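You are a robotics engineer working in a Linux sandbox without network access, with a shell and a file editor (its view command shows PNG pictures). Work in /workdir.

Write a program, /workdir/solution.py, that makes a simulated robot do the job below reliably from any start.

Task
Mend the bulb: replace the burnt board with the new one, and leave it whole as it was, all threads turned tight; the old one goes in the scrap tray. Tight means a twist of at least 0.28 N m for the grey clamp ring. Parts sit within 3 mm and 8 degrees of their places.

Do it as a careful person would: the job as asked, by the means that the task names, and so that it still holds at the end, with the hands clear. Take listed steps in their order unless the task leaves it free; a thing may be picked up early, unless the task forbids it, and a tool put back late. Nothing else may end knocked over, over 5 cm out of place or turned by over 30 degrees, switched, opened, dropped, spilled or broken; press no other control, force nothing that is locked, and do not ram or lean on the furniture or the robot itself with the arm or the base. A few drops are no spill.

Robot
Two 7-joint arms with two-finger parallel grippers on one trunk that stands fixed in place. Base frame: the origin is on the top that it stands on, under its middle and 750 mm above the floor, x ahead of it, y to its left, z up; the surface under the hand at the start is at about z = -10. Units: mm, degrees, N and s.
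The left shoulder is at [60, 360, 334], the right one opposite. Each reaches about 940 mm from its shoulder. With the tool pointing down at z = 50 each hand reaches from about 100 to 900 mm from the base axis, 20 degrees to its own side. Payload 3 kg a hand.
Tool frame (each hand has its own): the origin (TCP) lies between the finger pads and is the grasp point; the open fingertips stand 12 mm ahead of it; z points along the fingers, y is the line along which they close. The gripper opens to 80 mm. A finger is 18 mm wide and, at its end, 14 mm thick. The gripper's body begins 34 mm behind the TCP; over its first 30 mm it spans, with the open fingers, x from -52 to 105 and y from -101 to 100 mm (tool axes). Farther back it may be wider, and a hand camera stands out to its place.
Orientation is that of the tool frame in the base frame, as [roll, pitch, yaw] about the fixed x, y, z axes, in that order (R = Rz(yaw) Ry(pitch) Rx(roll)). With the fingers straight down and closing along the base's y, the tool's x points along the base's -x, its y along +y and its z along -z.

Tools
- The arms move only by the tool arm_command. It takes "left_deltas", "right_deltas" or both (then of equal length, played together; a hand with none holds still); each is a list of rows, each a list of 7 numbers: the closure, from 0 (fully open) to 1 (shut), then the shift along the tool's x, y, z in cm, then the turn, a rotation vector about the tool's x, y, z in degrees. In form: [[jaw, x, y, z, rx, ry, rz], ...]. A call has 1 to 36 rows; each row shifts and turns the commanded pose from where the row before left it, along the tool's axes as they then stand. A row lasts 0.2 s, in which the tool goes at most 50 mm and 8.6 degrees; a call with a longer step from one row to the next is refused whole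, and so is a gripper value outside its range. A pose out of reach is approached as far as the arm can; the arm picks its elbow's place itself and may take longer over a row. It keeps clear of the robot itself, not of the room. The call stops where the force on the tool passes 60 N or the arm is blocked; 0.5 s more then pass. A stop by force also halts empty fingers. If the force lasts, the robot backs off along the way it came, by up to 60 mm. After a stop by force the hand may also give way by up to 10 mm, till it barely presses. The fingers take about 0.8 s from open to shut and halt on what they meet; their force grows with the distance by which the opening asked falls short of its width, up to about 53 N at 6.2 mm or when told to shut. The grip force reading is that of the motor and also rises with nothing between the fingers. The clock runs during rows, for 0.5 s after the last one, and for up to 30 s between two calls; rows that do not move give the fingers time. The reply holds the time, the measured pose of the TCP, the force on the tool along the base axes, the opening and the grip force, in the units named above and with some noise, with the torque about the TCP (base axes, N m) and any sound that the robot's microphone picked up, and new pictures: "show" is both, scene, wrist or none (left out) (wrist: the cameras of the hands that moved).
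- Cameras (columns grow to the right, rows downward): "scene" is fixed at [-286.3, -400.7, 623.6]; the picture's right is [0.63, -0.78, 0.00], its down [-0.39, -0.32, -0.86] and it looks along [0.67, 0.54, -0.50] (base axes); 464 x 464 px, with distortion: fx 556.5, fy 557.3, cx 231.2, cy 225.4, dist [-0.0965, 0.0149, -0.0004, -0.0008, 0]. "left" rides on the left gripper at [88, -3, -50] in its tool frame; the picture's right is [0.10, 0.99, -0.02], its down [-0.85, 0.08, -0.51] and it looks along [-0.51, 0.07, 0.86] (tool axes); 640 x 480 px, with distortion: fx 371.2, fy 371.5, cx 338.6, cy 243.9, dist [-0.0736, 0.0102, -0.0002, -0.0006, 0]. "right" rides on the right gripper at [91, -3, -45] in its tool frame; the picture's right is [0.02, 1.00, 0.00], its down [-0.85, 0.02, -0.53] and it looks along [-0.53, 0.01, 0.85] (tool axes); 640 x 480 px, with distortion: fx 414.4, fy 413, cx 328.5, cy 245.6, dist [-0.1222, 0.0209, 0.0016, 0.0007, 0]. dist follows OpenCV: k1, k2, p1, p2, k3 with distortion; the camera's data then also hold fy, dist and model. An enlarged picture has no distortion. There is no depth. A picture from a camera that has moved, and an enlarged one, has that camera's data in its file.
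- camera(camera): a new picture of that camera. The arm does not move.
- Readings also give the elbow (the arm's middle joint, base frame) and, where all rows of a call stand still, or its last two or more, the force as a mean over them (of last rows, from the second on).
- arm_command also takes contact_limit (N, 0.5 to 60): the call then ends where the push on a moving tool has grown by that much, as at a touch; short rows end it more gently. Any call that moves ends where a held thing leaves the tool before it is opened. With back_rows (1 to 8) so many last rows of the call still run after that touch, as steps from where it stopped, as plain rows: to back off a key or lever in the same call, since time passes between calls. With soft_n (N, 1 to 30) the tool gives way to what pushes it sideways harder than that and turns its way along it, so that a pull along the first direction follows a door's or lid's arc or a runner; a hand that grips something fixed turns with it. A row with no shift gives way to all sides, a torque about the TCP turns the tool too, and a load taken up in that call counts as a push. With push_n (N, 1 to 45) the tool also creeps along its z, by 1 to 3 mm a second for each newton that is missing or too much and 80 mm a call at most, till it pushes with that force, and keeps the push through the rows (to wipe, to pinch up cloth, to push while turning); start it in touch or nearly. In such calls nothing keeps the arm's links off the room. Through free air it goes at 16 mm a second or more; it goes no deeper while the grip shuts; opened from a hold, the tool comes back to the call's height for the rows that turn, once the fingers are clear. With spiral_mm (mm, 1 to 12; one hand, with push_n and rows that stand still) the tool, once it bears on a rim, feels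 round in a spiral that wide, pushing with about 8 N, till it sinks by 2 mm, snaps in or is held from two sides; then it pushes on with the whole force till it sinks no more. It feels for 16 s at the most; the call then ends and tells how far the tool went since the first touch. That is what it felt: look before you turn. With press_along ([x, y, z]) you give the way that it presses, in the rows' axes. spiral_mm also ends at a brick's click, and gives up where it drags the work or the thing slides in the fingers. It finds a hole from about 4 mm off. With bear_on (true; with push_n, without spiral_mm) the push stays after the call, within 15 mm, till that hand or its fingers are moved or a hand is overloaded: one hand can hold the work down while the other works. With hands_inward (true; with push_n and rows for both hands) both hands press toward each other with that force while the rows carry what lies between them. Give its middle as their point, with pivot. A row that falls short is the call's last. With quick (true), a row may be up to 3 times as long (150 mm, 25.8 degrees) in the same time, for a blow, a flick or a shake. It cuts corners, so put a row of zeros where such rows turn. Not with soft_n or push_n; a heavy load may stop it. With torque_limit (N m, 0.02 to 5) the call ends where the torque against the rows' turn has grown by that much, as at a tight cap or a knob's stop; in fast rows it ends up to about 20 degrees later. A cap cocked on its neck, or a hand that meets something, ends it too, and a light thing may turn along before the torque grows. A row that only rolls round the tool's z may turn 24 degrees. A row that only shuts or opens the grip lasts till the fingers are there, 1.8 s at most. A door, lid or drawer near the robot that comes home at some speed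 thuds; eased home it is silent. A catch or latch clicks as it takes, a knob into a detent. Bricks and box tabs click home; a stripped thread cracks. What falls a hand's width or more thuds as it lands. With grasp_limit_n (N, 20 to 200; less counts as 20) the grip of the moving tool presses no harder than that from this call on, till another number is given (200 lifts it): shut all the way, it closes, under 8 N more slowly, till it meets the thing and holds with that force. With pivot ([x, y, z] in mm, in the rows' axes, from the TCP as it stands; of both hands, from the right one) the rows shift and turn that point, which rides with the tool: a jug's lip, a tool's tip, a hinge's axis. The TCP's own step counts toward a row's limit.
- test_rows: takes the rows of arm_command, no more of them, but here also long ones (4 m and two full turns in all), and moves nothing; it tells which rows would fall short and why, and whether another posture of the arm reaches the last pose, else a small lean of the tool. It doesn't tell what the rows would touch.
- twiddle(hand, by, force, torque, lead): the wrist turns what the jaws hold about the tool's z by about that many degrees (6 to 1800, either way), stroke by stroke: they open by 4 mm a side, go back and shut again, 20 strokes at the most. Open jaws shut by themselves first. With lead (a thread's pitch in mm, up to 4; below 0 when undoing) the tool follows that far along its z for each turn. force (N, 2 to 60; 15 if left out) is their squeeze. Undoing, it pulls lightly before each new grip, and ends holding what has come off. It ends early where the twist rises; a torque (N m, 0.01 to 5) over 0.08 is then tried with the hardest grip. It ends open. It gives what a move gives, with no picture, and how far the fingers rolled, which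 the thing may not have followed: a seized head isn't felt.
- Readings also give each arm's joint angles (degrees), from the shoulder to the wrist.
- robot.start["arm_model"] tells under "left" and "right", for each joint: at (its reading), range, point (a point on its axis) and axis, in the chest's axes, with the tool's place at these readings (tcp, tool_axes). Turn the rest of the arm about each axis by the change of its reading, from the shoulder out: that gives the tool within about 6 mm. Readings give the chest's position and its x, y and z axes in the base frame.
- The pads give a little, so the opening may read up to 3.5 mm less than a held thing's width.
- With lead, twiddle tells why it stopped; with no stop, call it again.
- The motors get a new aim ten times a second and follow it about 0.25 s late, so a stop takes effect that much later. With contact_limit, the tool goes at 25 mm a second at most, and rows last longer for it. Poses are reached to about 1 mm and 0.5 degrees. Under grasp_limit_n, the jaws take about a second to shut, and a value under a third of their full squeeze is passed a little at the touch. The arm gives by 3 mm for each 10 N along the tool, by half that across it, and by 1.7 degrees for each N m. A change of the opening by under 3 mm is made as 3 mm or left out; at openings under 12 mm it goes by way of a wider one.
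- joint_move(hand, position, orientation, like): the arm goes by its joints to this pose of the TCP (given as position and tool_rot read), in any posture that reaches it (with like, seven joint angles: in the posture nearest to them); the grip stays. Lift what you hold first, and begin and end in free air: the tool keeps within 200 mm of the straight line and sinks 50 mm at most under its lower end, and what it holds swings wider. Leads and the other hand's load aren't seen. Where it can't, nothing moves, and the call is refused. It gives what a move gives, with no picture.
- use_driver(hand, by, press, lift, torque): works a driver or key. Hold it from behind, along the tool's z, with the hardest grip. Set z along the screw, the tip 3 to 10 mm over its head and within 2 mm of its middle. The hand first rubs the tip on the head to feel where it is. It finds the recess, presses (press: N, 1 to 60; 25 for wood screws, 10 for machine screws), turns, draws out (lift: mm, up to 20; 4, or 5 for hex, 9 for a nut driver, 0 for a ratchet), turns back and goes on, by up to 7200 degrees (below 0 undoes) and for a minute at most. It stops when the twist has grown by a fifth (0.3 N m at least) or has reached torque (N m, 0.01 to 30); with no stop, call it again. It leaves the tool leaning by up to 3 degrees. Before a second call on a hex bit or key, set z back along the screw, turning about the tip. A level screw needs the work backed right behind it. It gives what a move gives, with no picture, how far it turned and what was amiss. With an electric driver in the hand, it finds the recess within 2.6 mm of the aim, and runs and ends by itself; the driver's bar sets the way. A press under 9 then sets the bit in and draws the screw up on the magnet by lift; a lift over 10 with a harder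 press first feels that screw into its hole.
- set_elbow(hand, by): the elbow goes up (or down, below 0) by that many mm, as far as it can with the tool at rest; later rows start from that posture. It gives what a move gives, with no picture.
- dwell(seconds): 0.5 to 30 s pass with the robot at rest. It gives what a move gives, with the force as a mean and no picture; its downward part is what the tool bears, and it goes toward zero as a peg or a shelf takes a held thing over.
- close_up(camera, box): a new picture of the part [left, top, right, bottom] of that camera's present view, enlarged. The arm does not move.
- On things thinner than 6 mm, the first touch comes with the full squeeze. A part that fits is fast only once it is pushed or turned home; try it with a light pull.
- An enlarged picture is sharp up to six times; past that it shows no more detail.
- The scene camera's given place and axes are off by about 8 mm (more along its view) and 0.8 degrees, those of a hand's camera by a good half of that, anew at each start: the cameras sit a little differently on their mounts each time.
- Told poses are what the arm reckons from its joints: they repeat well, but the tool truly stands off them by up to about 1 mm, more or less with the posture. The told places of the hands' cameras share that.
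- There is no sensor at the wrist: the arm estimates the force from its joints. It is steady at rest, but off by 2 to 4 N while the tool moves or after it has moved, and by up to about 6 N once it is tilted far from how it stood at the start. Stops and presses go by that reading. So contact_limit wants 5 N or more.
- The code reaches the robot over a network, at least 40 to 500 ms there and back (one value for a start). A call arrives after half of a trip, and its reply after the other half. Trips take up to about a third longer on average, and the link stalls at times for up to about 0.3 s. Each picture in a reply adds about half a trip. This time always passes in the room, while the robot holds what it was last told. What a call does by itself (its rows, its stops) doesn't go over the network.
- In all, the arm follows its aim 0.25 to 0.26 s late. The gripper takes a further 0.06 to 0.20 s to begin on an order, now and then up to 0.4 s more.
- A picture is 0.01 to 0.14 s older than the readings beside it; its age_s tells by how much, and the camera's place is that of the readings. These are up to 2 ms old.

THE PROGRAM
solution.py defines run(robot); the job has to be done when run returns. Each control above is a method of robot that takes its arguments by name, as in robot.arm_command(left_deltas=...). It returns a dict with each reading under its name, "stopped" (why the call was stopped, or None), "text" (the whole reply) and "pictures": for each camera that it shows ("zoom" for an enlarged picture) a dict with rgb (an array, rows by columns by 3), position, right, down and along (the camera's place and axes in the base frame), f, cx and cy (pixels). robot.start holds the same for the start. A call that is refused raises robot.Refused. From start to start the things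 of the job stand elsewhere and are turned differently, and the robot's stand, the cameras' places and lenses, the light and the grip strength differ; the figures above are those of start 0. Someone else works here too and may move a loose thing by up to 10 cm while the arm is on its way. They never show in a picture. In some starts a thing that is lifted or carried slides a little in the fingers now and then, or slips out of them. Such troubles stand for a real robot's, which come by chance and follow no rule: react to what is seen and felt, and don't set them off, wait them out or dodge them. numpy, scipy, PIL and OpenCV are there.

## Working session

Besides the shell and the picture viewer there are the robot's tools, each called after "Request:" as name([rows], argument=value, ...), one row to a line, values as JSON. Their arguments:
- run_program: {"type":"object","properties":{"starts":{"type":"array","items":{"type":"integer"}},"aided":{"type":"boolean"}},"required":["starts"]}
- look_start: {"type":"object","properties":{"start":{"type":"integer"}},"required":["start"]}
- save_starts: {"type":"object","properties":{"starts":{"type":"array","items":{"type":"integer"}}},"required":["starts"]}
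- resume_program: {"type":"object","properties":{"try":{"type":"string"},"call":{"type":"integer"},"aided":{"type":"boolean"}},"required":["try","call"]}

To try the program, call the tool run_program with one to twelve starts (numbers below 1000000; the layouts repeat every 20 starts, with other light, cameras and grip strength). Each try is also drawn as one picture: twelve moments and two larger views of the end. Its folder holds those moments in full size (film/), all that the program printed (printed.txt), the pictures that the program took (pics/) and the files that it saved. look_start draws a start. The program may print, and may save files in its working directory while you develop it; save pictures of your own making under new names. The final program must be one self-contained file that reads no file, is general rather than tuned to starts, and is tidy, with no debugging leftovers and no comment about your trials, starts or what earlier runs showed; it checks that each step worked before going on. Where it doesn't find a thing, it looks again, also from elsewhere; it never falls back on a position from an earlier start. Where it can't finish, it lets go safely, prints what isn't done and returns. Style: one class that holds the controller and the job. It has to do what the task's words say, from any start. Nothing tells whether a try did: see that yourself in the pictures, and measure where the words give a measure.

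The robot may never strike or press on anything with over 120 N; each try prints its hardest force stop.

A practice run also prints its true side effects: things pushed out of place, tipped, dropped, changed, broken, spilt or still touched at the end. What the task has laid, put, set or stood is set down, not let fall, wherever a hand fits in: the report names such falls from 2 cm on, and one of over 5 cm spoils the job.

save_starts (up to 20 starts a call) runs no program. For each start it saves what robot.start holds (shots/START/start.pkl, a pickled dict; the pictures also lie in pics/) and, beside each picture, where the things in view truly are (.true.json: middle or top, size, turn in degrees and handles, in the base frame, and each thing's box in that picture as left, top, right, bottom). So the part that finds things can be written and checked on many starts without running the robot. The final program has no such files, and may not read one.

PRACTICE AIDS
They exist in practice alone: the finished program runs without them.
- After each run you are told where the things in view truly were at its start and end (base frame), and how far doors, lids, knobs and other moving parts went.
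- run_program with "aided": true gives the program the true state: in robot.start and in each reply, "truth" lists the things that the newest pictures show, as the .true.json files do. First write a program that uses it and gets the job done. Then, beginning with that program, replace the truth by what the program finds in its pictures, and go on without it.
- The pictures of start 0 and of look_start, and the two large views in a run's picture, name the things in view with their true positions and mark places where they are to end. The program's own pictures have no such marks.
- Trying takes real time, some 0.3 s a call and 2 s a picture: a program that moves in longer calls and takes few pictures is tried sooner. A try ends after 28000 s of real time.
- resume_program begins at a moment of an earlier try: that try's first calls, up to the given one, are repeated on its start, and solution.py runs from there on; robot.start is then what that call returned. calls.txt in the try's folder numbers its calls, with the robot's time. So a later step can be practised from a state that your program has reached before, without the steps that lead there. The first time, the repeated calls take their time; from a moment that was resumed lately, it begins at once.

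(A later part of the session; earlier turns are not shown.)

```bash
cd /workdir/dev && ls && wc -l p*.py wrap.py && cat mk.sh && cat p0_head.py
```

```text
a1.py
base.py
cal0.py
col0.py
col1.py
e1.py
e2.py
e3.py
e4.py
e5.py
e6.py
e7.py
e8.py
e9.py
ed.py
fk.py
lg.sh
meas.py
mk.sh
mont.py
mv.py
off.py
p0_head.py
p1_vision.py
p2_find.py
p3_move.py
p4_job.py
probe.py
s1.py
seg0.py
t1.py
t10.py
t2.py
t3.py
t4.py
t5.py
t6.py
t7.py
t8.py
t9.py
tw.py
util.py
wrap.py
  179 p0_head.py
  250 p1_vision.py
  206 p2_find.py
  299 p3_move.py
  493 p4_job.py
    9 probe.py
   80 wrap.py
 1516 total
#!/bin/sh
cd /workdir/dev; cat p0_head.py p1_vision.py p2_find.py p3_move.py p4_job.py "$@" > ../solution.py; python3 -m py_compile ../solution.py && wc -l ../solution.py
"""Mends the LED bulb: dome off, clamp ring off, burnt board into the scrap tray,
new board onto the pins, ring turned tight, dome snapped on.

Lengths are in mm and angles in degrees. A hand pose is [x, y, z, yaw, tilt, lean]; with all
three angles zero the fingers point down and the camera is on the robot's side. A part's place
is a 4 x 4 frame at the middle of its foot, with z along its axis.
"""
import re
from contextlib import suppress
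from itertools import combinations, product
from types import SimpleNamespace

import cv2
import numpy as np
from numpy.linalg import inv, norm
from scipy import ndimage
from scipy.optimize import least_squares
from scipy.spatial.transform import Rotation

# Round parts at nominal size, as tubes: inner radius, outer radius, foot, top, top edge radius.
DOME = [(26.3, 29, 0, 46.8, 10.8)]
HEAD = [(0, 29, -4.3, 46.8, 10.8)]
RING = [(21, 25.1, 0.5, 8.2, 0), (17, 25, 8.2, 16.8, 0)]
BOARD = [(0, 19.8, 0, 1.5, 0), (0, 5.8, 1.5, 21, 1), (0, 5, 20, 21, 0)]
BODY = [(0, 20, -45, 0, 0), (0, 29, -15, 0, 0), (0, 21, -15, 5.6, 0)]
FLANGE_HEIGHT = 82.3
SEAT_HEIGHT = 5.6
PIN_RADIUS = 10.5
LED_RADIUS = 14.8
THREAD_PITCH = 1.5
THREAD_LENGTH = 3.5
TIGHT_TORQUE = 0.28

# The grid of the obstacle map.
CELL = 5.0
MAP_CORNER = np.array([-40.0, -560.0])
MAP_CELLS = (148, 236)
MAP_LAYERS = 62

# Right-hand poses above everything on the bench, from which all of it is seen.
SURVEY = np.array([
    (350, -230, 350, 0, 34, 0), (250, -60, 340, -20, 10, 0), (340, 30, 350, 0, 34, 0),
    (250, 150, 340, 10, 10, 0), (310, 220, 350, 10, 32, 0), (400, 250, 340, 70, 10, 0),
    (410, 220, 340, 140, 5, 0), (390, 190, 340, 205, 0, 0), (410, 20, 340, 180, 5, 0),
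    (410, -170, 340, 140, 0, 0), (330, -140, 340, 80, 0, 0)])
# The pose of an idle hand, and the joint angles that turn its shoulder's housings away from the work.
REST = np.array([300, -520, 620, 0, 0, 0])
REST_JOINTS = [25, -50, -26, 110, -22, 115, -2]
MIRROR = {"right": np.ones(6), "left": np.array([1, -1, 1, -1, 1, -1])}
SHOULDER = np.array([60, -360, 334])
UP = np.array([0, 0, 1, 0, 0, 0])
YAW = np.array([0, 0, 0, 1, 0, 0])
YAWS = np.arange(-240, 241, 10)

# The gripper's body, its camera and the last link as spheres in the tool frame: x, y, z, radius.
HAND = np.array(
    [(x, y, -42, 8) for x in (-9, 9) for y in np.linspace(-94, 94, 11)]
    + [(0, y, z, 20) for y in (-82, -50, 50, 82) for z in (-62, -87)]
    + [(x, y, z, 4) for x, z in ((-48, -52), (-48, -86), (79, -54), (108, -54), (108, -86)) for y in (-9, 9)]
    + [(-38, 0, -68, 14), (94, 0, -70, 18), (58, 0, -90, 15), (0, -58, -130, 22)]
    + [(0, 0, z, 46) for z in (-135, -175, -215, -260)])
# The forearm as spheres: share of the way from the wrist to the elbow, shift to its left, radius.
FOREARM = np.array([(0, 0, 58), (0, 75, 58), (0.2, 60, 60), (0.4, 30, 70), (0.6, 0, 75)])
LEAST_CLEARANCE = 7


def unit(vectors):
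    return vectors / np.maximum(norm(vectors, axis=-1, keepdims=True), 1e-9)


def frame(position=(0, 0, 0), turn=(0, 0, 0)):
    """The frame at a position, turned by a rotation vector."""
    result = np.eye(4)
    result[:3, :3] = Rotation.from_rotvec(turn, degrees=True).as_matrix()
    result[:3, 3] = position
    return result


def transform(place, points):
    return np.asarray(points, float) @ place[:3, :3].T + place[:3, 3]


def circle(radius, height, angles):
    angles = np.radians(angles)
    return np.stack(np.broadcast_arrays(radius * np.cos(angles), radius * np.sin(angles), height), -1)


def wrap(angle, period=360):
    return (angle + period / 2) % period - period / 2


def hand_frame(poses):
    """The tool frames of one hand pose or of many."""
    poses = np.asarray(poses, float)
    angles = poses[..., [5, 4, 3]] * [1, -1, 1] + [180, 0, 180]
    result = np.tile(np.eye(4), poses.shape[:-1] + (1, 1))
    result[..., :3, :3] = Rotation.from_euler("xyz", angles, degrees=True).as_matrix()
    result[..., :3, 3] = poses[..., :3]
    return result


def tip_drop(poses):
    """How far the lowest corner of the fingertips is below the TCP at these hand poses."""
    tilts = np.radians(poses[:, 4])
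    return 12 * np.cos(tilts) + 10 * abs(np.sin(tilts))


def slant(place):
    """How far a part's axis is from upright."""
    return np.degrees(np.arccos(np.clip(place[2, 2], -1, 1)))


def heading(vector):
    return np.degrees(np.arctan2(vector[..., 1], vector[..., 0]))


def along(waypoints, step, turn):
    """Hand poses through the waypoints, at most a step and a turn apart, with a pause at each."""
    poses = [waypoints[0]]
    for start, end in zip(waypoints, waypoints[1:]):
        change = end - start
        count = int(np.ceil(max(norm(change[:3]) / step, abs(change[3:]).sum() / turn) - 1e-6))
        poses += [start + change * (i + 1) / count for i in range(count)] + [end] * (count > 0)
    return np.array(poses * (2 if len(poses) == 1 else 1), float)


def corner_distance(a, b):
    """Signed distance from a square corner, given the signed distances from its two faces."""
    return np.hypot(np.maximum(a, 0), np.maximum(b, 0)) + np.minimum(np.maximum(a, b), 0)


def block_distance(half_sides, top, points):
    """Signed distance of points, given in its frame, from a block that stands on the table."""
    outline = corner_distance(*np.moveaxis(abs(points[..., :2]) - half_sides, -1, 0))
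    return corner_distance(outline, points[..., 2] - top)


def tube_distance(tubes, points):
    """Signed distance of points, given in a part's frame, from that part."""
    r, z = np.hypot(points[..., 0], points[..., 1]), points[..., 2]
    nearest = np.inf
    for inner, outer, foot, top, edge in tubes:
        solid = np.maximum(corner_distance(r - outer + edge, z - top + edge) - edge, foot - z)
        if inner:
            solid = np.maximum(solid, np.minimum(inner - r, top - edge - z) if edge else inner - r)
        nearest = np.minimum(nearest, solid)
    return nearest


class BulbMender:
    """The controller and the job."""

    def __init__(self, robot):
        self.robot, self.reply = robot, robot.start
        self.hand, self.aim, self.opening = "right", np.zeros(6), 80.0
        self.mount, self.camera = np.eye(4), None
        self.white = self.table_tone = self.wear = None
        self.table, self.size = -8.0, 1.0
        self.bulb = self.plate = self.seat = self.tray = self.tray_half = None
        self.empty = np.zeros(MAP_CELLS + (MAP_LAYERS,), bool)
        self.solid = self.distances = None
        self.parts, self.dome, self.ring, self.old, self.new = [], None, None, None, None
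        self.held = self.in_hand = self.held_width = None
        self.snapped = True
        self.retries, self.chance = 0, np.random.default_rng(0)

    def make_part(self, name, tubes, colour, grip_height, grip_width):
        """A loose part at this bulb's size. Its place is None while it is not known."""
        tubes = np.multiply(tubes, self.size)
        skin = []
        for inner, outer, foot, top, edge in tubes[:2]:
            for radius, height in ((outer, foot), (outer, (foot + top) / 2), (outer, top - edge), (outer - edge, top)):
                skin.append(circle(radius, height, np.arange(0, 360, 20)))
        return SimpleNamespace(
            name=name, tubes=tubes, colour=colour, skin=np.concatenate(skin), radius=tubes[:, 1].max(),
            height=tubes[:, 3].max(), middle=np.array([0, 0, tubes[:, 3].max() / 2]),
            grip_height=grip_height * self.size, grip_width=grip_width * self.size,
            place=None, last_seen=self.bulb[:3, 3], last_yaw=None)
```

```bash
cd /workdir/dev && cat p4_job.py
```

```text
    def search(self, part, views):
        """Takes a closer look at what in the views is most like a part; tells whether that is it."""
        spots = self.sightings(part, views) + [self.bulb[:3, 3] + [0, 0, 20]]
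        guesses = sorted((self.recognise(part, views, spot) for spot in spots), key=lambda guess: -guess[1])
        for spot in [transform(place, part.middle) for place, likeness in guesses[:3] if likeness > 0.28]:
            with suppress(RuntimeError):
                place, likeness = self.recognise(part, self.look_around(spot, 165, 3), spot)
                if likeness > (0.65 if part is self.new else 0.52):
                    part.place, part.last_seen = place, spot
                    return True
        return False

    def locate(self, part):
        """A part's place. If it is lost, it is looked for where it was last seen, then all over the bench."""
        near = np.r_[part.last_seen[:2], self.table + 30]
        if part.place is None and not self.search(part, self.look_around(near, 270, 3)):
            self.travel(SURVEY[0] * MIRROR[self.hand])
            if not self.search(part, self.sweep(SURVEY)):
                raise RuntimeError(f"the {part.name} is not to be seen")
        return part.place

    def confirm(self, part):
        """Looks whether a part is still in its place, and sets that more exactly."""
        view = self.look_closely(transform(part.place, part.middle), 1.25 * part.radius + 14)
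        place = None
        if part is self.new and slant(part.place) < 30:
            place = self.fit_leds(view, part.place, [8, 8, 2, 3, 3, 30])
        else:
            fits = [self.fit([view], part.tubes, part.place, [4, 4, 0.7, 1, 1, 1, 0], reach=reach) for reach in (1.5, 4)]
            fitted, _, support = max(fits, key=lambda fit: fit[2])
            if support > 0.65:
                place = fitted
        part.place, part.last_seen = place, part.place[:3, 3]
        return place is not None

    def inspect_held(self):
        """Measures how the held part sits in the fingers, as it may have slid."""
        part, tool = self.held, hand_frame(self.measured())
        guess = tool @ self.in_hand
        view = self.look_closely(transform(guess, part.middle * (part is self.dome)), part.radius + 10)
        if part is self.new and self.width() < part.radius:
            place = self.fit_leds(view, guess, [4, 2, 4, 1, 6, 30], tool[:3, :3])
        else:
            # The dome gives in the grip, and looks narrower for it.
            squash = np.diag([1, min(self.width() / part.grip_width, 1) if part is self.dome else 1, 1, 1])
            spread = [1 if part is self.dome else 3, 1, 3, 0.3, 3, 3, 0]
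            fits = [self.fit([view], part.tubes, tool @ squash @ frame([0, 0, z], [0, pitch, 0]) @ self.in_hand,
                             spread, tool[:3, :3], 2.5) for z, pitch in product((0, 4, 8), (0, -7, 7, -14, 14))]
            place, _, support = max(fits, key=lambda fit: fit[2] + 0.06 * (fit is fits[0]))
            place = tool @ inv(tool @ squash) @ place if support > 0.6 else None
        if place is not None:
            self.in_hand = inv(tool) @ place
        return place is not None

    # ------------------------------------------------------------------ handling parts

    def off_axis(self, part):
        return norm(transform(self.locate(part), part.middle)[:2] - self.bulb[:2, 3])

    def on_bulb(self, part, height, tolerance):
        """Whether a part stands level on the bulb's axis, its foot about a height over the flange."""
        return (self.off_axis(part) < max(tolerance, 2.2) and slant(part.place) < 3 + tolerance
                and abs(part.place[2, 3] - self.bulb[2, 3] - height * self.size) < tolerance)

    def grasps(self, part):
        """Hand poses that grip a part across its axis, what each costs, and the part's width there.

        The cost grows with the slant that the part would still have when set down again.
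        """
        upright = slant(part.place) < 40
        if upright:
            point, width = [0, 0, part.grip_height], part.grip_width
        else:
            point, width = part.middle * (part.grip_width > part.radius), 2 * part.radius
        axis, skin = part.place[:3, 2], transform(part.place, part.skin)
        yaws = YAWS if abs(axis[2]) > 0.985 else heading(axis) + np.arange(-360, 361, 180)
        poses = np.array([(*transform(part.place, point), yaw, tilt, 0) for yaw in yaws for tilt in range(-30, 61, 5)])
        back = -hand_frame(poses)[:, :3, 2]
        poses[:, :3] += back * np.maximum(((skin - poses[0, :3]) @ back.T).max(0) - 30, 0)[:, None]
        poses[:, 2] = np.maximum(poses[:, 2], max(skin[:, 2].min(), self.table) + tip_drop(poses) + 3)
        leaning = np.degrees(np.arctan2(circle(1, 0, poses[:, 3]) @ axis, axis[2]))
        level = wrap(poses[:, 4] - leaning)
        return poses, 1.5 * abs(level - np.clip(level, -30, 50)) + (0.6 if upright else 0.1) * abs(level), width

    def pick_up(self, part, extra_cost=None):
        """Grips a part wherever it lies and lifts it."""
        for _ in range(4):
            before = transform(self.locate(part), part.middle)
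            poses, costs, width = self.grasps(part)
            opening, lift = min(width + 22 - 2 * self.retries, 80), 20 + 0.5 * part.height
            if extra_cost is not None:
                costs += extra_cost(poses)
            if part.last_yaw is not None:
                costs += np.minimum(0.5 * abs(poses[:, 3] - part.last_yaw), 10)
            self.set_jaws(opening)
            pose = self.approach(poses, self.merits(poses, opening, part, lift) - costs, lift)
            if self.confirm(part):
                shift = transform(part.place, part.middle) - before
                if norm(shift) < 6:
                    pose[:3] += shift
                    self.close_on(part, pose, width)
                    return self.lift_off(part)
        raise RuntimeError(f"the {part.name} does not stay where it was seen")

    def close_on(self, part, pose, width):
        """Lowers the open fingers around a part and shuts them."""
        self.drive(pose + (self.aim[2] - pose[2]) * UP)
        touched = self.feel_down(pose, 9, 5) and self.aim[2] > pose[2] + 3
        if not touched:
            self.set_jaws(0, 45 if part is self.dome and not self.retries else 200)
        if touched or not 0.8 * width - 1 < self.width() < width + 5:
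            part.place = None
            raise RuntimeError(f"the fingers did not get hold of the {part.name}")

    def lift_off(self, part):
        """Draws the gripped part up off whatever it sits on."""
        self.in_hand = inv(hand_frame(self.measured())) @ part.place
        self.in_hand[1, 3] = 0
        self.held, self.held_width, part.place = part, self.width(), None
        self.drive(self.aim + 16 * UP, step=2)
        self.drive(self.aim + 26 * UP, step=9)

    def placings(self, points, yaws, tilts):
        """Hand poses that set the held part down with its foot over these points."""
        poses = np.array([(*point, yaw, tilt, 0) for point, yaw, tilt in product(points, yaws, tilts)], float)
        parts = hand_frame(poses * [0, 0, 0, 1, 1, 1]) @ self.in_hand
        drop = -parts[:, 2, 3] - (parts[:, 2, :3] @ self.held.skin.T).min(1)
        poses[:, :3] += np.c_[-parts[:, :2, 3], np.maximum(drop, tip_drop(poses) + 2)]
        return poses

    def level_tilt(self):
        """The hand's tilt at which the held part is upright."""
        return np.degrees(np.arctan2(self.in_hand[0, 2], -self.in_hand[2, 2]))

    def lower(self, pose):
        """Lowers the held part until it rests on something; gives how far above the pose that is."""
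        self.drive(pose + (self.aim[2] - pose[2]) * UP)
        self.feel_down(pose + 12 * UP, 9, 5)
        if not self.feel_down(pose - 10 * UP, 6, 1.5):
            raise RuntimeError(f"nothing takes the weight of the {self.held.name}")
        return self.aim[2] - pose[2]

    def release(self, floor):
        """Opens the fingers, leaving the part on a floor of that height, and draws them up clear of it."""
        part, self.held = self.held, None
        part.place, part.last_yaw = hand_frame(self.measured()) @ self.in_hand, None
        if slant(part.place) < 50:
            part.place, part.last_yaw = frame(part.place[:3, 3], [0, 0, heading(part.place[:3, 0])]), self.aim[3]
        part.place[2, 3] += floor - transform(part.place, part.skin)[:, 2].min()
        self.set_jaws(self.held_width + 20)
        self.drive(self.aim + (22 + 0.5 * part.height) * UP, step=12)

    def park(self):
        """Sets the held part down on a free spot of the table, as nearly upright as the hand can."""
        part = self.held
        spots = self.layer(0)[::4, ::4].reshape(-1, 3)
        aside = norm(spots[:, :2] - self.bulb[:2, 3], axis=1)
        spots = spots[(aside > 115) & (aside < 400) & (self.room(spots + [0, 0, 10]) > part.radius + 20)]
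        if not len(spots):
            raise RuntimeError("there is no free spot on the table")
        level = self.level_tilt()
        tilts = [level] if -20 < level < 40 else np.clip(level, [-33, -30, -26, -22], [55, 50, 45, 40])
        poses = self.placings(spots, YAWS[::3], tilts)
        costs = (0.06 * norm(poses[:, :2] - self.bulb[:2, 3], axis=1) + 0.03 * abs(poses[:, 3] - self.aim[3])
                 + 4 * abs(poses[:, 4] - level) - 0.15 * np.minimum(self.room(poses[:, :3] * [1, 1, 0] + [0, 0, 150]), 150))
        for place in (self.dome.place, self.ring.place, self.new.place, self.tray):
            if place is not None:
                costs += 0.2 * np.maximum(135 - norm(poses[:, :2] - place[:2, 3], axis=1), 0)
        self.lower(self.approach(poses, self.merits(poses, 80, part, 30) - costs, 30))
        self.release(self.table)
        self.confirm(part)

    def fetch(self, part, most_tilt, extra_cost=None):
        """Gets a part upright into the fingers, first standing it up elsewhere if need be."""
        for _ in range(6):
            self.pick_up(part, extra_cost)
            if abs(self.level_tilt()) < most_tilt and abs(self.held_width - part.grip_width) < 10:
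                return
            self.park()
        raise RuntimeError(f"the {part.name} could not be stood upright")

    def set_on_bulb(self, part, rest):
        """Fetches the ring or the dome and sets it on the bulb, turned as it was, its foot at a height."""
        self.fetch(part, 12)
        foot = [self.bulb[:3, 3] + [0, 0, rest]]
        poses = self.placings(foot, YAWS, [self.level_tilt()])
        costs = np.minimum(0.5 * abs(heading((hand_frame(poses) @ self.in_hand)[:, :3, 0])), 12)
        yaw = self.approach(poses, self.merits(poses, 80, part, 42) - costs, 42)[3]
        for offset in (0, 0, 2.5, -2.5):
            self.inspect_held()
            pose = self.placings(foot + circle(offset, 0, yaw), [yaw], [self.level_tilt()])[0]
            if self.lower(pose) < 3.5:
                self.release(foot[0][2])
                if self.confirm(part) and self.on_bulb(part, rest, 3.5):
                    return
                break
            self.drive(pose + 42 * UP, step=9)
        raise RuntimeError(f"the {part.name} does not sit square on the bulb")

    # ------------------------------------------------------------------ the ring's thread

    def reach_for_ring(self, undoing):
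        """Puts the open fingers around the ring; gives the yaws at which a stroke begins and ends."""
        yaws = YAWS if undoing else YAWS[::-1]
        poses = np.array([(*self.bulb[:2, 3], self.ring.place[2, 3] + self.ring.grip_height, yaw, 0, 0) for yaw in yaws])
        merits = np.r_[self.merits(poses, 72, self.ring, 35), [-np.inf] * 12]
        spans = np.arange(3, 13)
        strokes = np.array([[merits[first:first + span + 1].min() + 2 * span for span in spans] for first in range(len(yaws))])
        self.set_jaws(72)
        start = self.approach(poses, strokes.max(1), 35)
        if self.feel_down(start, 9, 5):
            raise RuntimeError("the fingers do not go around the ring")
        first = abs(yaws - start[3]).argmin()
        for span in spans[strokes[first].argmax()::-1]:
            if self.allowed([poses[first + span]]):
                return yaws[first], yaws[first + span]
        raise RuntimeError("there is no room to turn the ring")

    def turn_ring(self, angle, turn, press=0.0, pull=0.0, **limits):
        """Turns the gripped ring along its thread, pressing first or pulling last; a positive angle undoes it."""
        start = self.aim - press * UP
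        end = start + angle * (YAW + UP * THREAD_PITCH / 360)
        return self.drive(start, end, end + pull * UP, turn=turn, **limits)

    def grip_ring(self, yaw, rise, force):
        """Takes a new grip on the ring, which stands by a rise above its home."""
        if self.opening < self.ring.grip_width:
            self.set_jaws(self.ring.grip_width + 14)
        axis = self.bulb[:3, 3] + [0, 0, self.ring.grip_height + rise]
        self.drive(np.r_[axis, self.aim[3], 0, 0], np.r_[axis, yaw, 0, 0], turn=22)
        self.set_jaws(0, force)
        if abs(self.width() - self.ring.grip_width) > 5:
            self.ring.place = None
            raise RuntimeError("the fingers did not get hold of the ring")

    def unscrew_ring(self):
        """Turns the ring stroke by stroke until it follows a light pull, and lifts it off."""
        start, end = self.reach_for_ring(undoing=True)
        for turned in np.arange(0, 1800, end - start):
            self.grip_ring(start, min(turned / 360 * THREAD_PITCH, THREAD_LENGTH), 200)
            height = self.measured()[2]
            self.turn_ring(end - start, 20, pull=3.5)
            rise = self.measured()[2] - height
            if rise > 2.3:
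                self.ring.place = frame([*self.measured()[:2], self.bulb[2, 3] + THREAD_LENGTH + rise])
                return self.lift_off(self.ring)
        raise RuntimeError("the ring does not come off")

    def tighten_ring(self, yaw):
        """Turns on in small steps with a firm grip, which slips once the ring is home.

        Gives the twist, in N m, that two of the readings bear out.
        """
        self.grip_ring(yaw, 0, 200 if self.retries else 48)
        twists = [self.read("moment")[2]]
        while len(twists) < 13 and min(twists[-2:]) - twists[0] < 3.5 * TIGHT_TORQUE:
            self.turn_ring(-2.4, 3)
            twists.append(self.read("moment")[2])
        self.set_jaws(self.ring.grip_width + 14)
        return sorted(twists)[-2] - max(twists[0], self.read("moment")[2])

    def screw_ring_down(self):
        """Runs the ring down its thread with a light grip until it resists, then tightens it."""
        start, end = self.reach_for_ring(undoing=False)
        for turned in np.arange(0, 2000, start - end):
            self.grip_ring(start, 1, 25)
            resisted = self.turn_ring(end - start, 12, press=0.8, torque_limit=0.35)
            if (resisted or turned > 950) and all(self.tighten_ring(start) > 1.3 * TIGHT_TORQUE for _ in range(2)):
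                self.set_jaws(80)
                return self.drive(self.aim + 33 * UP, step=12)
        raise RuntimeError("the ring does not get tight")

    # ------------------------------------------------------------------ the steps of the job

    def survey(self):
        """Checks the camera, finds the bulb, the tray and the new board, and maps all else."""
        self.take_over("left")
        self.rest()
        self.take_over("right")
        views = []
        for shift in (0, 30):
            views += self.sweep(SURVEY + [-shift, -shift, 2 * shift, 0, 0, 0])
            self.learn_colours(views)
            self.calibrate(views)
            if self.find_bulb(views) and self.find_tray(views):
                break
        else:
            raise RuntimeError("the bulb and the scrap tray are not both to be seen")
        self.make_parts()
        self.carve(views)
        self.chart()
        near = self.look_around(self.bulb[:3, 3] + [0, 0, 20], 200, 3)
        self.calibrate(views + near)
        self.bulb, growth, _ = self.fit(near, np.multiply(HEAD, self.size), self.bulb, [2, 2, 2, 0, 0, 0, 0.02], reach=2)
        self.size *= growth
        self.make_parts()
        if not self.search(self.new, views + near):
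            raise RuntimeError("the new board is not to be seen")
        self.carve(near)
        self.chart()

    def make_parts(self):
        self.dome = self.make_part("dome", DOME, "milky", 27, 57)
        self.ring = self.make_part("clamp ring", RING, "grey", 15.5, 50)
        self.old = self.make_part("burnt board", BOARD, "burnt", 21.5, 11.5)
        self.new = self.make_part("new board", BOARD, "new", 21.5, 11.5)
        self.parts = [self.dome, self.ring, self.old, self.new]
        self.dome.place = self.ring.place = self.bulb
        self.old.place = self.bulb @ frame([0, 0, SEAT_HEIGHT * self.size])

    def remove_dome(self):
        if self.off_axis(self.dome) < 100:
            self.pick_up(self.dome)
            self.park()

    def measure_ring(self):
        """Takes the bulb's axis from the ring, now that it is in sight."""
        views = self.look_around(self.bulb[:3, 3] + self.ring.middle, 150, 2, 42)
        place, _, support = self.fit(views, self.ring.tubes, self.bulb, [2, 2, 1, 0, 0, 0, 0.01], reach=2)
        if support < 0.65:
            raise RuntimeError("the clamp ring is not to be seen on the bulb")
        self.bulb = frame([*place[:2, 3], min(place[2, 3], self.bulb[2, 3] + 0.7)])
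        self.ring.place, self.old.place = place, self.bulb @ frame([0, 0, SEAT_HEIGHT * self.size])

    def remove_ring(self):
        if self.on_bulb(self.ring, 1.5, 4):
            self.unscrew_ring()
        elif self.off_axis(self.ring) < 100:
            self.pick_up(self.ring)
        if self.held is not None:
            self.park()

    def over_tray(self, point):
        """Whether the camera shows the tray's opening all around a board that is over this point."""
        view = self.look()
        around = circle(self.old.radius + 3, self.table + 22, np.arange(0, 360, 10)) + point * [1, 1, 0]
        visible, red, burnt = self.sample(view, around, self.masks(view)["red"], self.masks(view)["burnt"])
        return (red & visible).sum() > 8 and (red | burnt)[visible].mean() > 0.85

    def scrap_old_board(self):
        part = self.old
        inside = abs(transform(inv(self.tray), transform(self.locate(part), part.middle)))
        if (inside < [*self.tray_half - 12, 24]).all():
            return
        self.pick_up(part)
        for _ in range(3):
            play = np.maximum(self.tray_half - part.radius - 14, 0)
            spots = transform(self.tray, [(x * play[0], y * play[1], 4) for x, y in product((0, -1, 1), repeat=2)])
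            level = np.clip(self.level_tilt(), -20, 40)
            poses = self.placings(spots, YAWS, level + np.arange(-30, 31, 5))
            costs = (0.8 * abs(poses[:, 4] - level) + 0.1 * norm(poses[:, :2] - self.tray[:2, 3], axis=1)
                     + 0.03 * abs(poses[:, 3] - self.aim[3]))
            pose = self.approach(poses, self.merits(poses, self.held_width + 20, part, 50) - costs, 50)
            if self.over_tray((hand_frame(pose) @ self.in_hand)[:3, 3]):
                self.lower(pose)
                self.release(self.table + 4)
                if self.confirm(part) and self.over_tray(part.place[:3, 3]):
                    return
                break
            self.find_tray(self.look_around(self.tray[:3, 3], 320, 3))
        raise RuntimeError("the burnt board is not seen in the scrap tray")

    def measure_pins(self):
        views = self.look_around(self.bulb[:3, 3] + [0, 0, 8], 135, 3, 34)
        self.seat = self.find_pins(views)
        if self.seat is None:
            raise RuntimeError("the two pins are not to be seen")

    def seating_cost(self, grasps):
        """How awkward it would be to seat the new board after each of these grasps."""
        yaws = wrap(grasps[:, 3] + heading(self.seat[:3, 0]) - heading(self.new.place[:3, 0]), 180)
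        poses = grasps.copy()
        poses[:, :3], poses[:, 3] = self.seat[:3, 3] + [0, 0, self.new.grip_height], yaws
        return -np.max([self.merits(poses + half * YAW, 32) for half in (-180, 0, 180)], 0).clip(-30)

    def seatings(self):
        """The hand poses that put the held board's holes on the pins."""
        tilt = self.level_tilt()
        holes = (hand_frame([0, 0, 0, 0, tilt, 0]) @ self.in_hand)[:3, 0]
        yaw = wrap(heading(self.seat[:3, 0]) - heading(holes), 180)
        return self.placings([self.seat[:3, 3]], yaw + np.array([-180, 0, 180]), [tilt])

    def fit_new_board(self):
        part = self.new
        self.set_jaws(34)
        self.look_around(transform(self.locate(part), part.middle), 170, 1)
        self.confirm(part)
        if self.on_bulb(part, SEAT_HEIGHT, 2):
            return
        self.fetch(part, 23, self.seating_cost)
        poses = self.seatings()
        self.approach(poses, self.merits(poses, 32, part, 24) - 0.03 * abs(poses[:, 3] - self.aim[3]), 24)
        for offset in [(0, 0, 0)] * 2 + list(circle(1.2, 0, [0, 180, 90, 270])):
            if not self.inspect_held():
                break
            poses = self.seatings()
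            pose = poses[abs(poses[:, 3] - self.aim[3]).argmin()] + np.r_[offset, 0, 0, 0]
            if self.lower(pose) < 3.2:
                self.release(self.seat[2, 3])
                if self.confirm(part) and self.on_bulb(part, SEAT_HEIGHT, 2):
                    return
                break
            self.drive(pose + 20 * UP, step=6)
        raise RuntimeError("the new board does not sit on its pins")

    def fit_ring(self):
        if not self.on_bulb(self.ring, 2, 4):
            self.set_on_bulb(self.ring, THREAD_LENGTH)
        self.screw_ring_down()
        self.ring.place = self.bulb
        if not (self.confirm(self.ring) and self.on_bulb(self.ring, 0, 2)):
            self.remove_ring()
            raise RuntimeError("the ring got tight before it was home")

    def fit_dome(self):
        if not self.on_bulb(self.dome, 1, 3):
            self.set_on_bulb(self.dome, 1)
        if not self.snapped:
            self.press_dome()
        if not (self.snapped and self.confirm(self.dome) and self.on_bulb(self.dome, 0, 2.5)):
            self.remove_dome()
            raise RuntimeError("the dome did not snap home")

    def press_dome(self):
        """Presses on the middle of the dome with both fingertips until it snaps home."""
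        self.set_jaws(13)
        poses = np.array([(*self.bulb[:3, 3] + [0, 0, self.dome.height + 12], yaw, 0, 0) for yaw in YAWS])
        pose = self.approach(poses, self.merits(poses, 13, self.dome, 12) - 0.1 * abs(YAWS - self.aim[3]), 12)
        unloaded = self.read("contact_force")
        self.feel_down(pose - 3 * UP, 6, 2)
        for _ in range(16):
            force = self.read("contact_force") - unloaded
            if self.snapped or force[2] > 48:
                break
            self.drive(self.aim + [*0.1 * force[:2], -1.5, 0, 0, 0])
        self.drive(self.aim + 35 * UP, step=8)
        self.set_jaws(80)

    def withdraw(self):
        self.travel(SURVEY[2] * MIRROR[self.hand] * [1, 1, 1, 1, 0, 0])

    def let_go(self):
        """After a mishap: sets down what the hand holds, opens the fingers and draws them clear."""
        for action in (self.park, self.set_down_here, self.draw_clear):
            if (self.held is None) == (action == self.draw_clear):
                try:
                    action()
                except (RuntimeError, self.robot.Refused) as trouble:
                    print(f"While letting go: {trouble}")

    def set_down_here(self):
        part = self.held
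        self.feel_down(self.aim + (self.table - self.aim[2]) * UP)
        self.release(transform(hand_frame(self.measured()) @ self.in_hand, part.skin)[:, 2].min())
        self.confirm(part)

    def draw_clear(self):
        self.set_jaws(self.width() + 16)
        self.drive(self.aim + np.clip(200 - self.aim[2], 0, 45) * UP, step=10)

    def attempt(self, step):
        """Does a step, starting it afresh after each mishap; tells whether it got done."""
        for self.retries in range(6):
            try:
                for part in self.parts:
                    self.locate(part)
                step()
                return True
            except (RuntimeError, self.robot.Refused) as trouble:
                print(f"Mishap: {trouble}")
                self.let_go()
        return False

    def mend(self):
        steps = [(self.survey, "look over the bench"),
                 (self.remove_dome, "take the dome off"),
                 (self.measure_ring, "find the clamp ring"),
                 (self.remove_ring, "unscrew the clamp ring"),
                 (self.scrap_old_board, "put the burnt board in the scrap tray"),
                 (self.measure_pins, "find the pins"),
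                 (self.fit_new_board, "seat the new board"),
                 (self.fit_ring, "screw the clamp ring tight"),
                 (self.fit_dome, "snap the dome on"),
                 (self.withdraw, "take the hand away")]
        for number, (step, _) in enumerate(steps):
            if not self.attempt(step):
                print("Not done: " + "; ".join(words for _, words in steps[number:]))
                return
        print("The bulb is mended and the burnt board is in the scrap tray.")


def run(robot):
    BulbMender(robot).mend()
```

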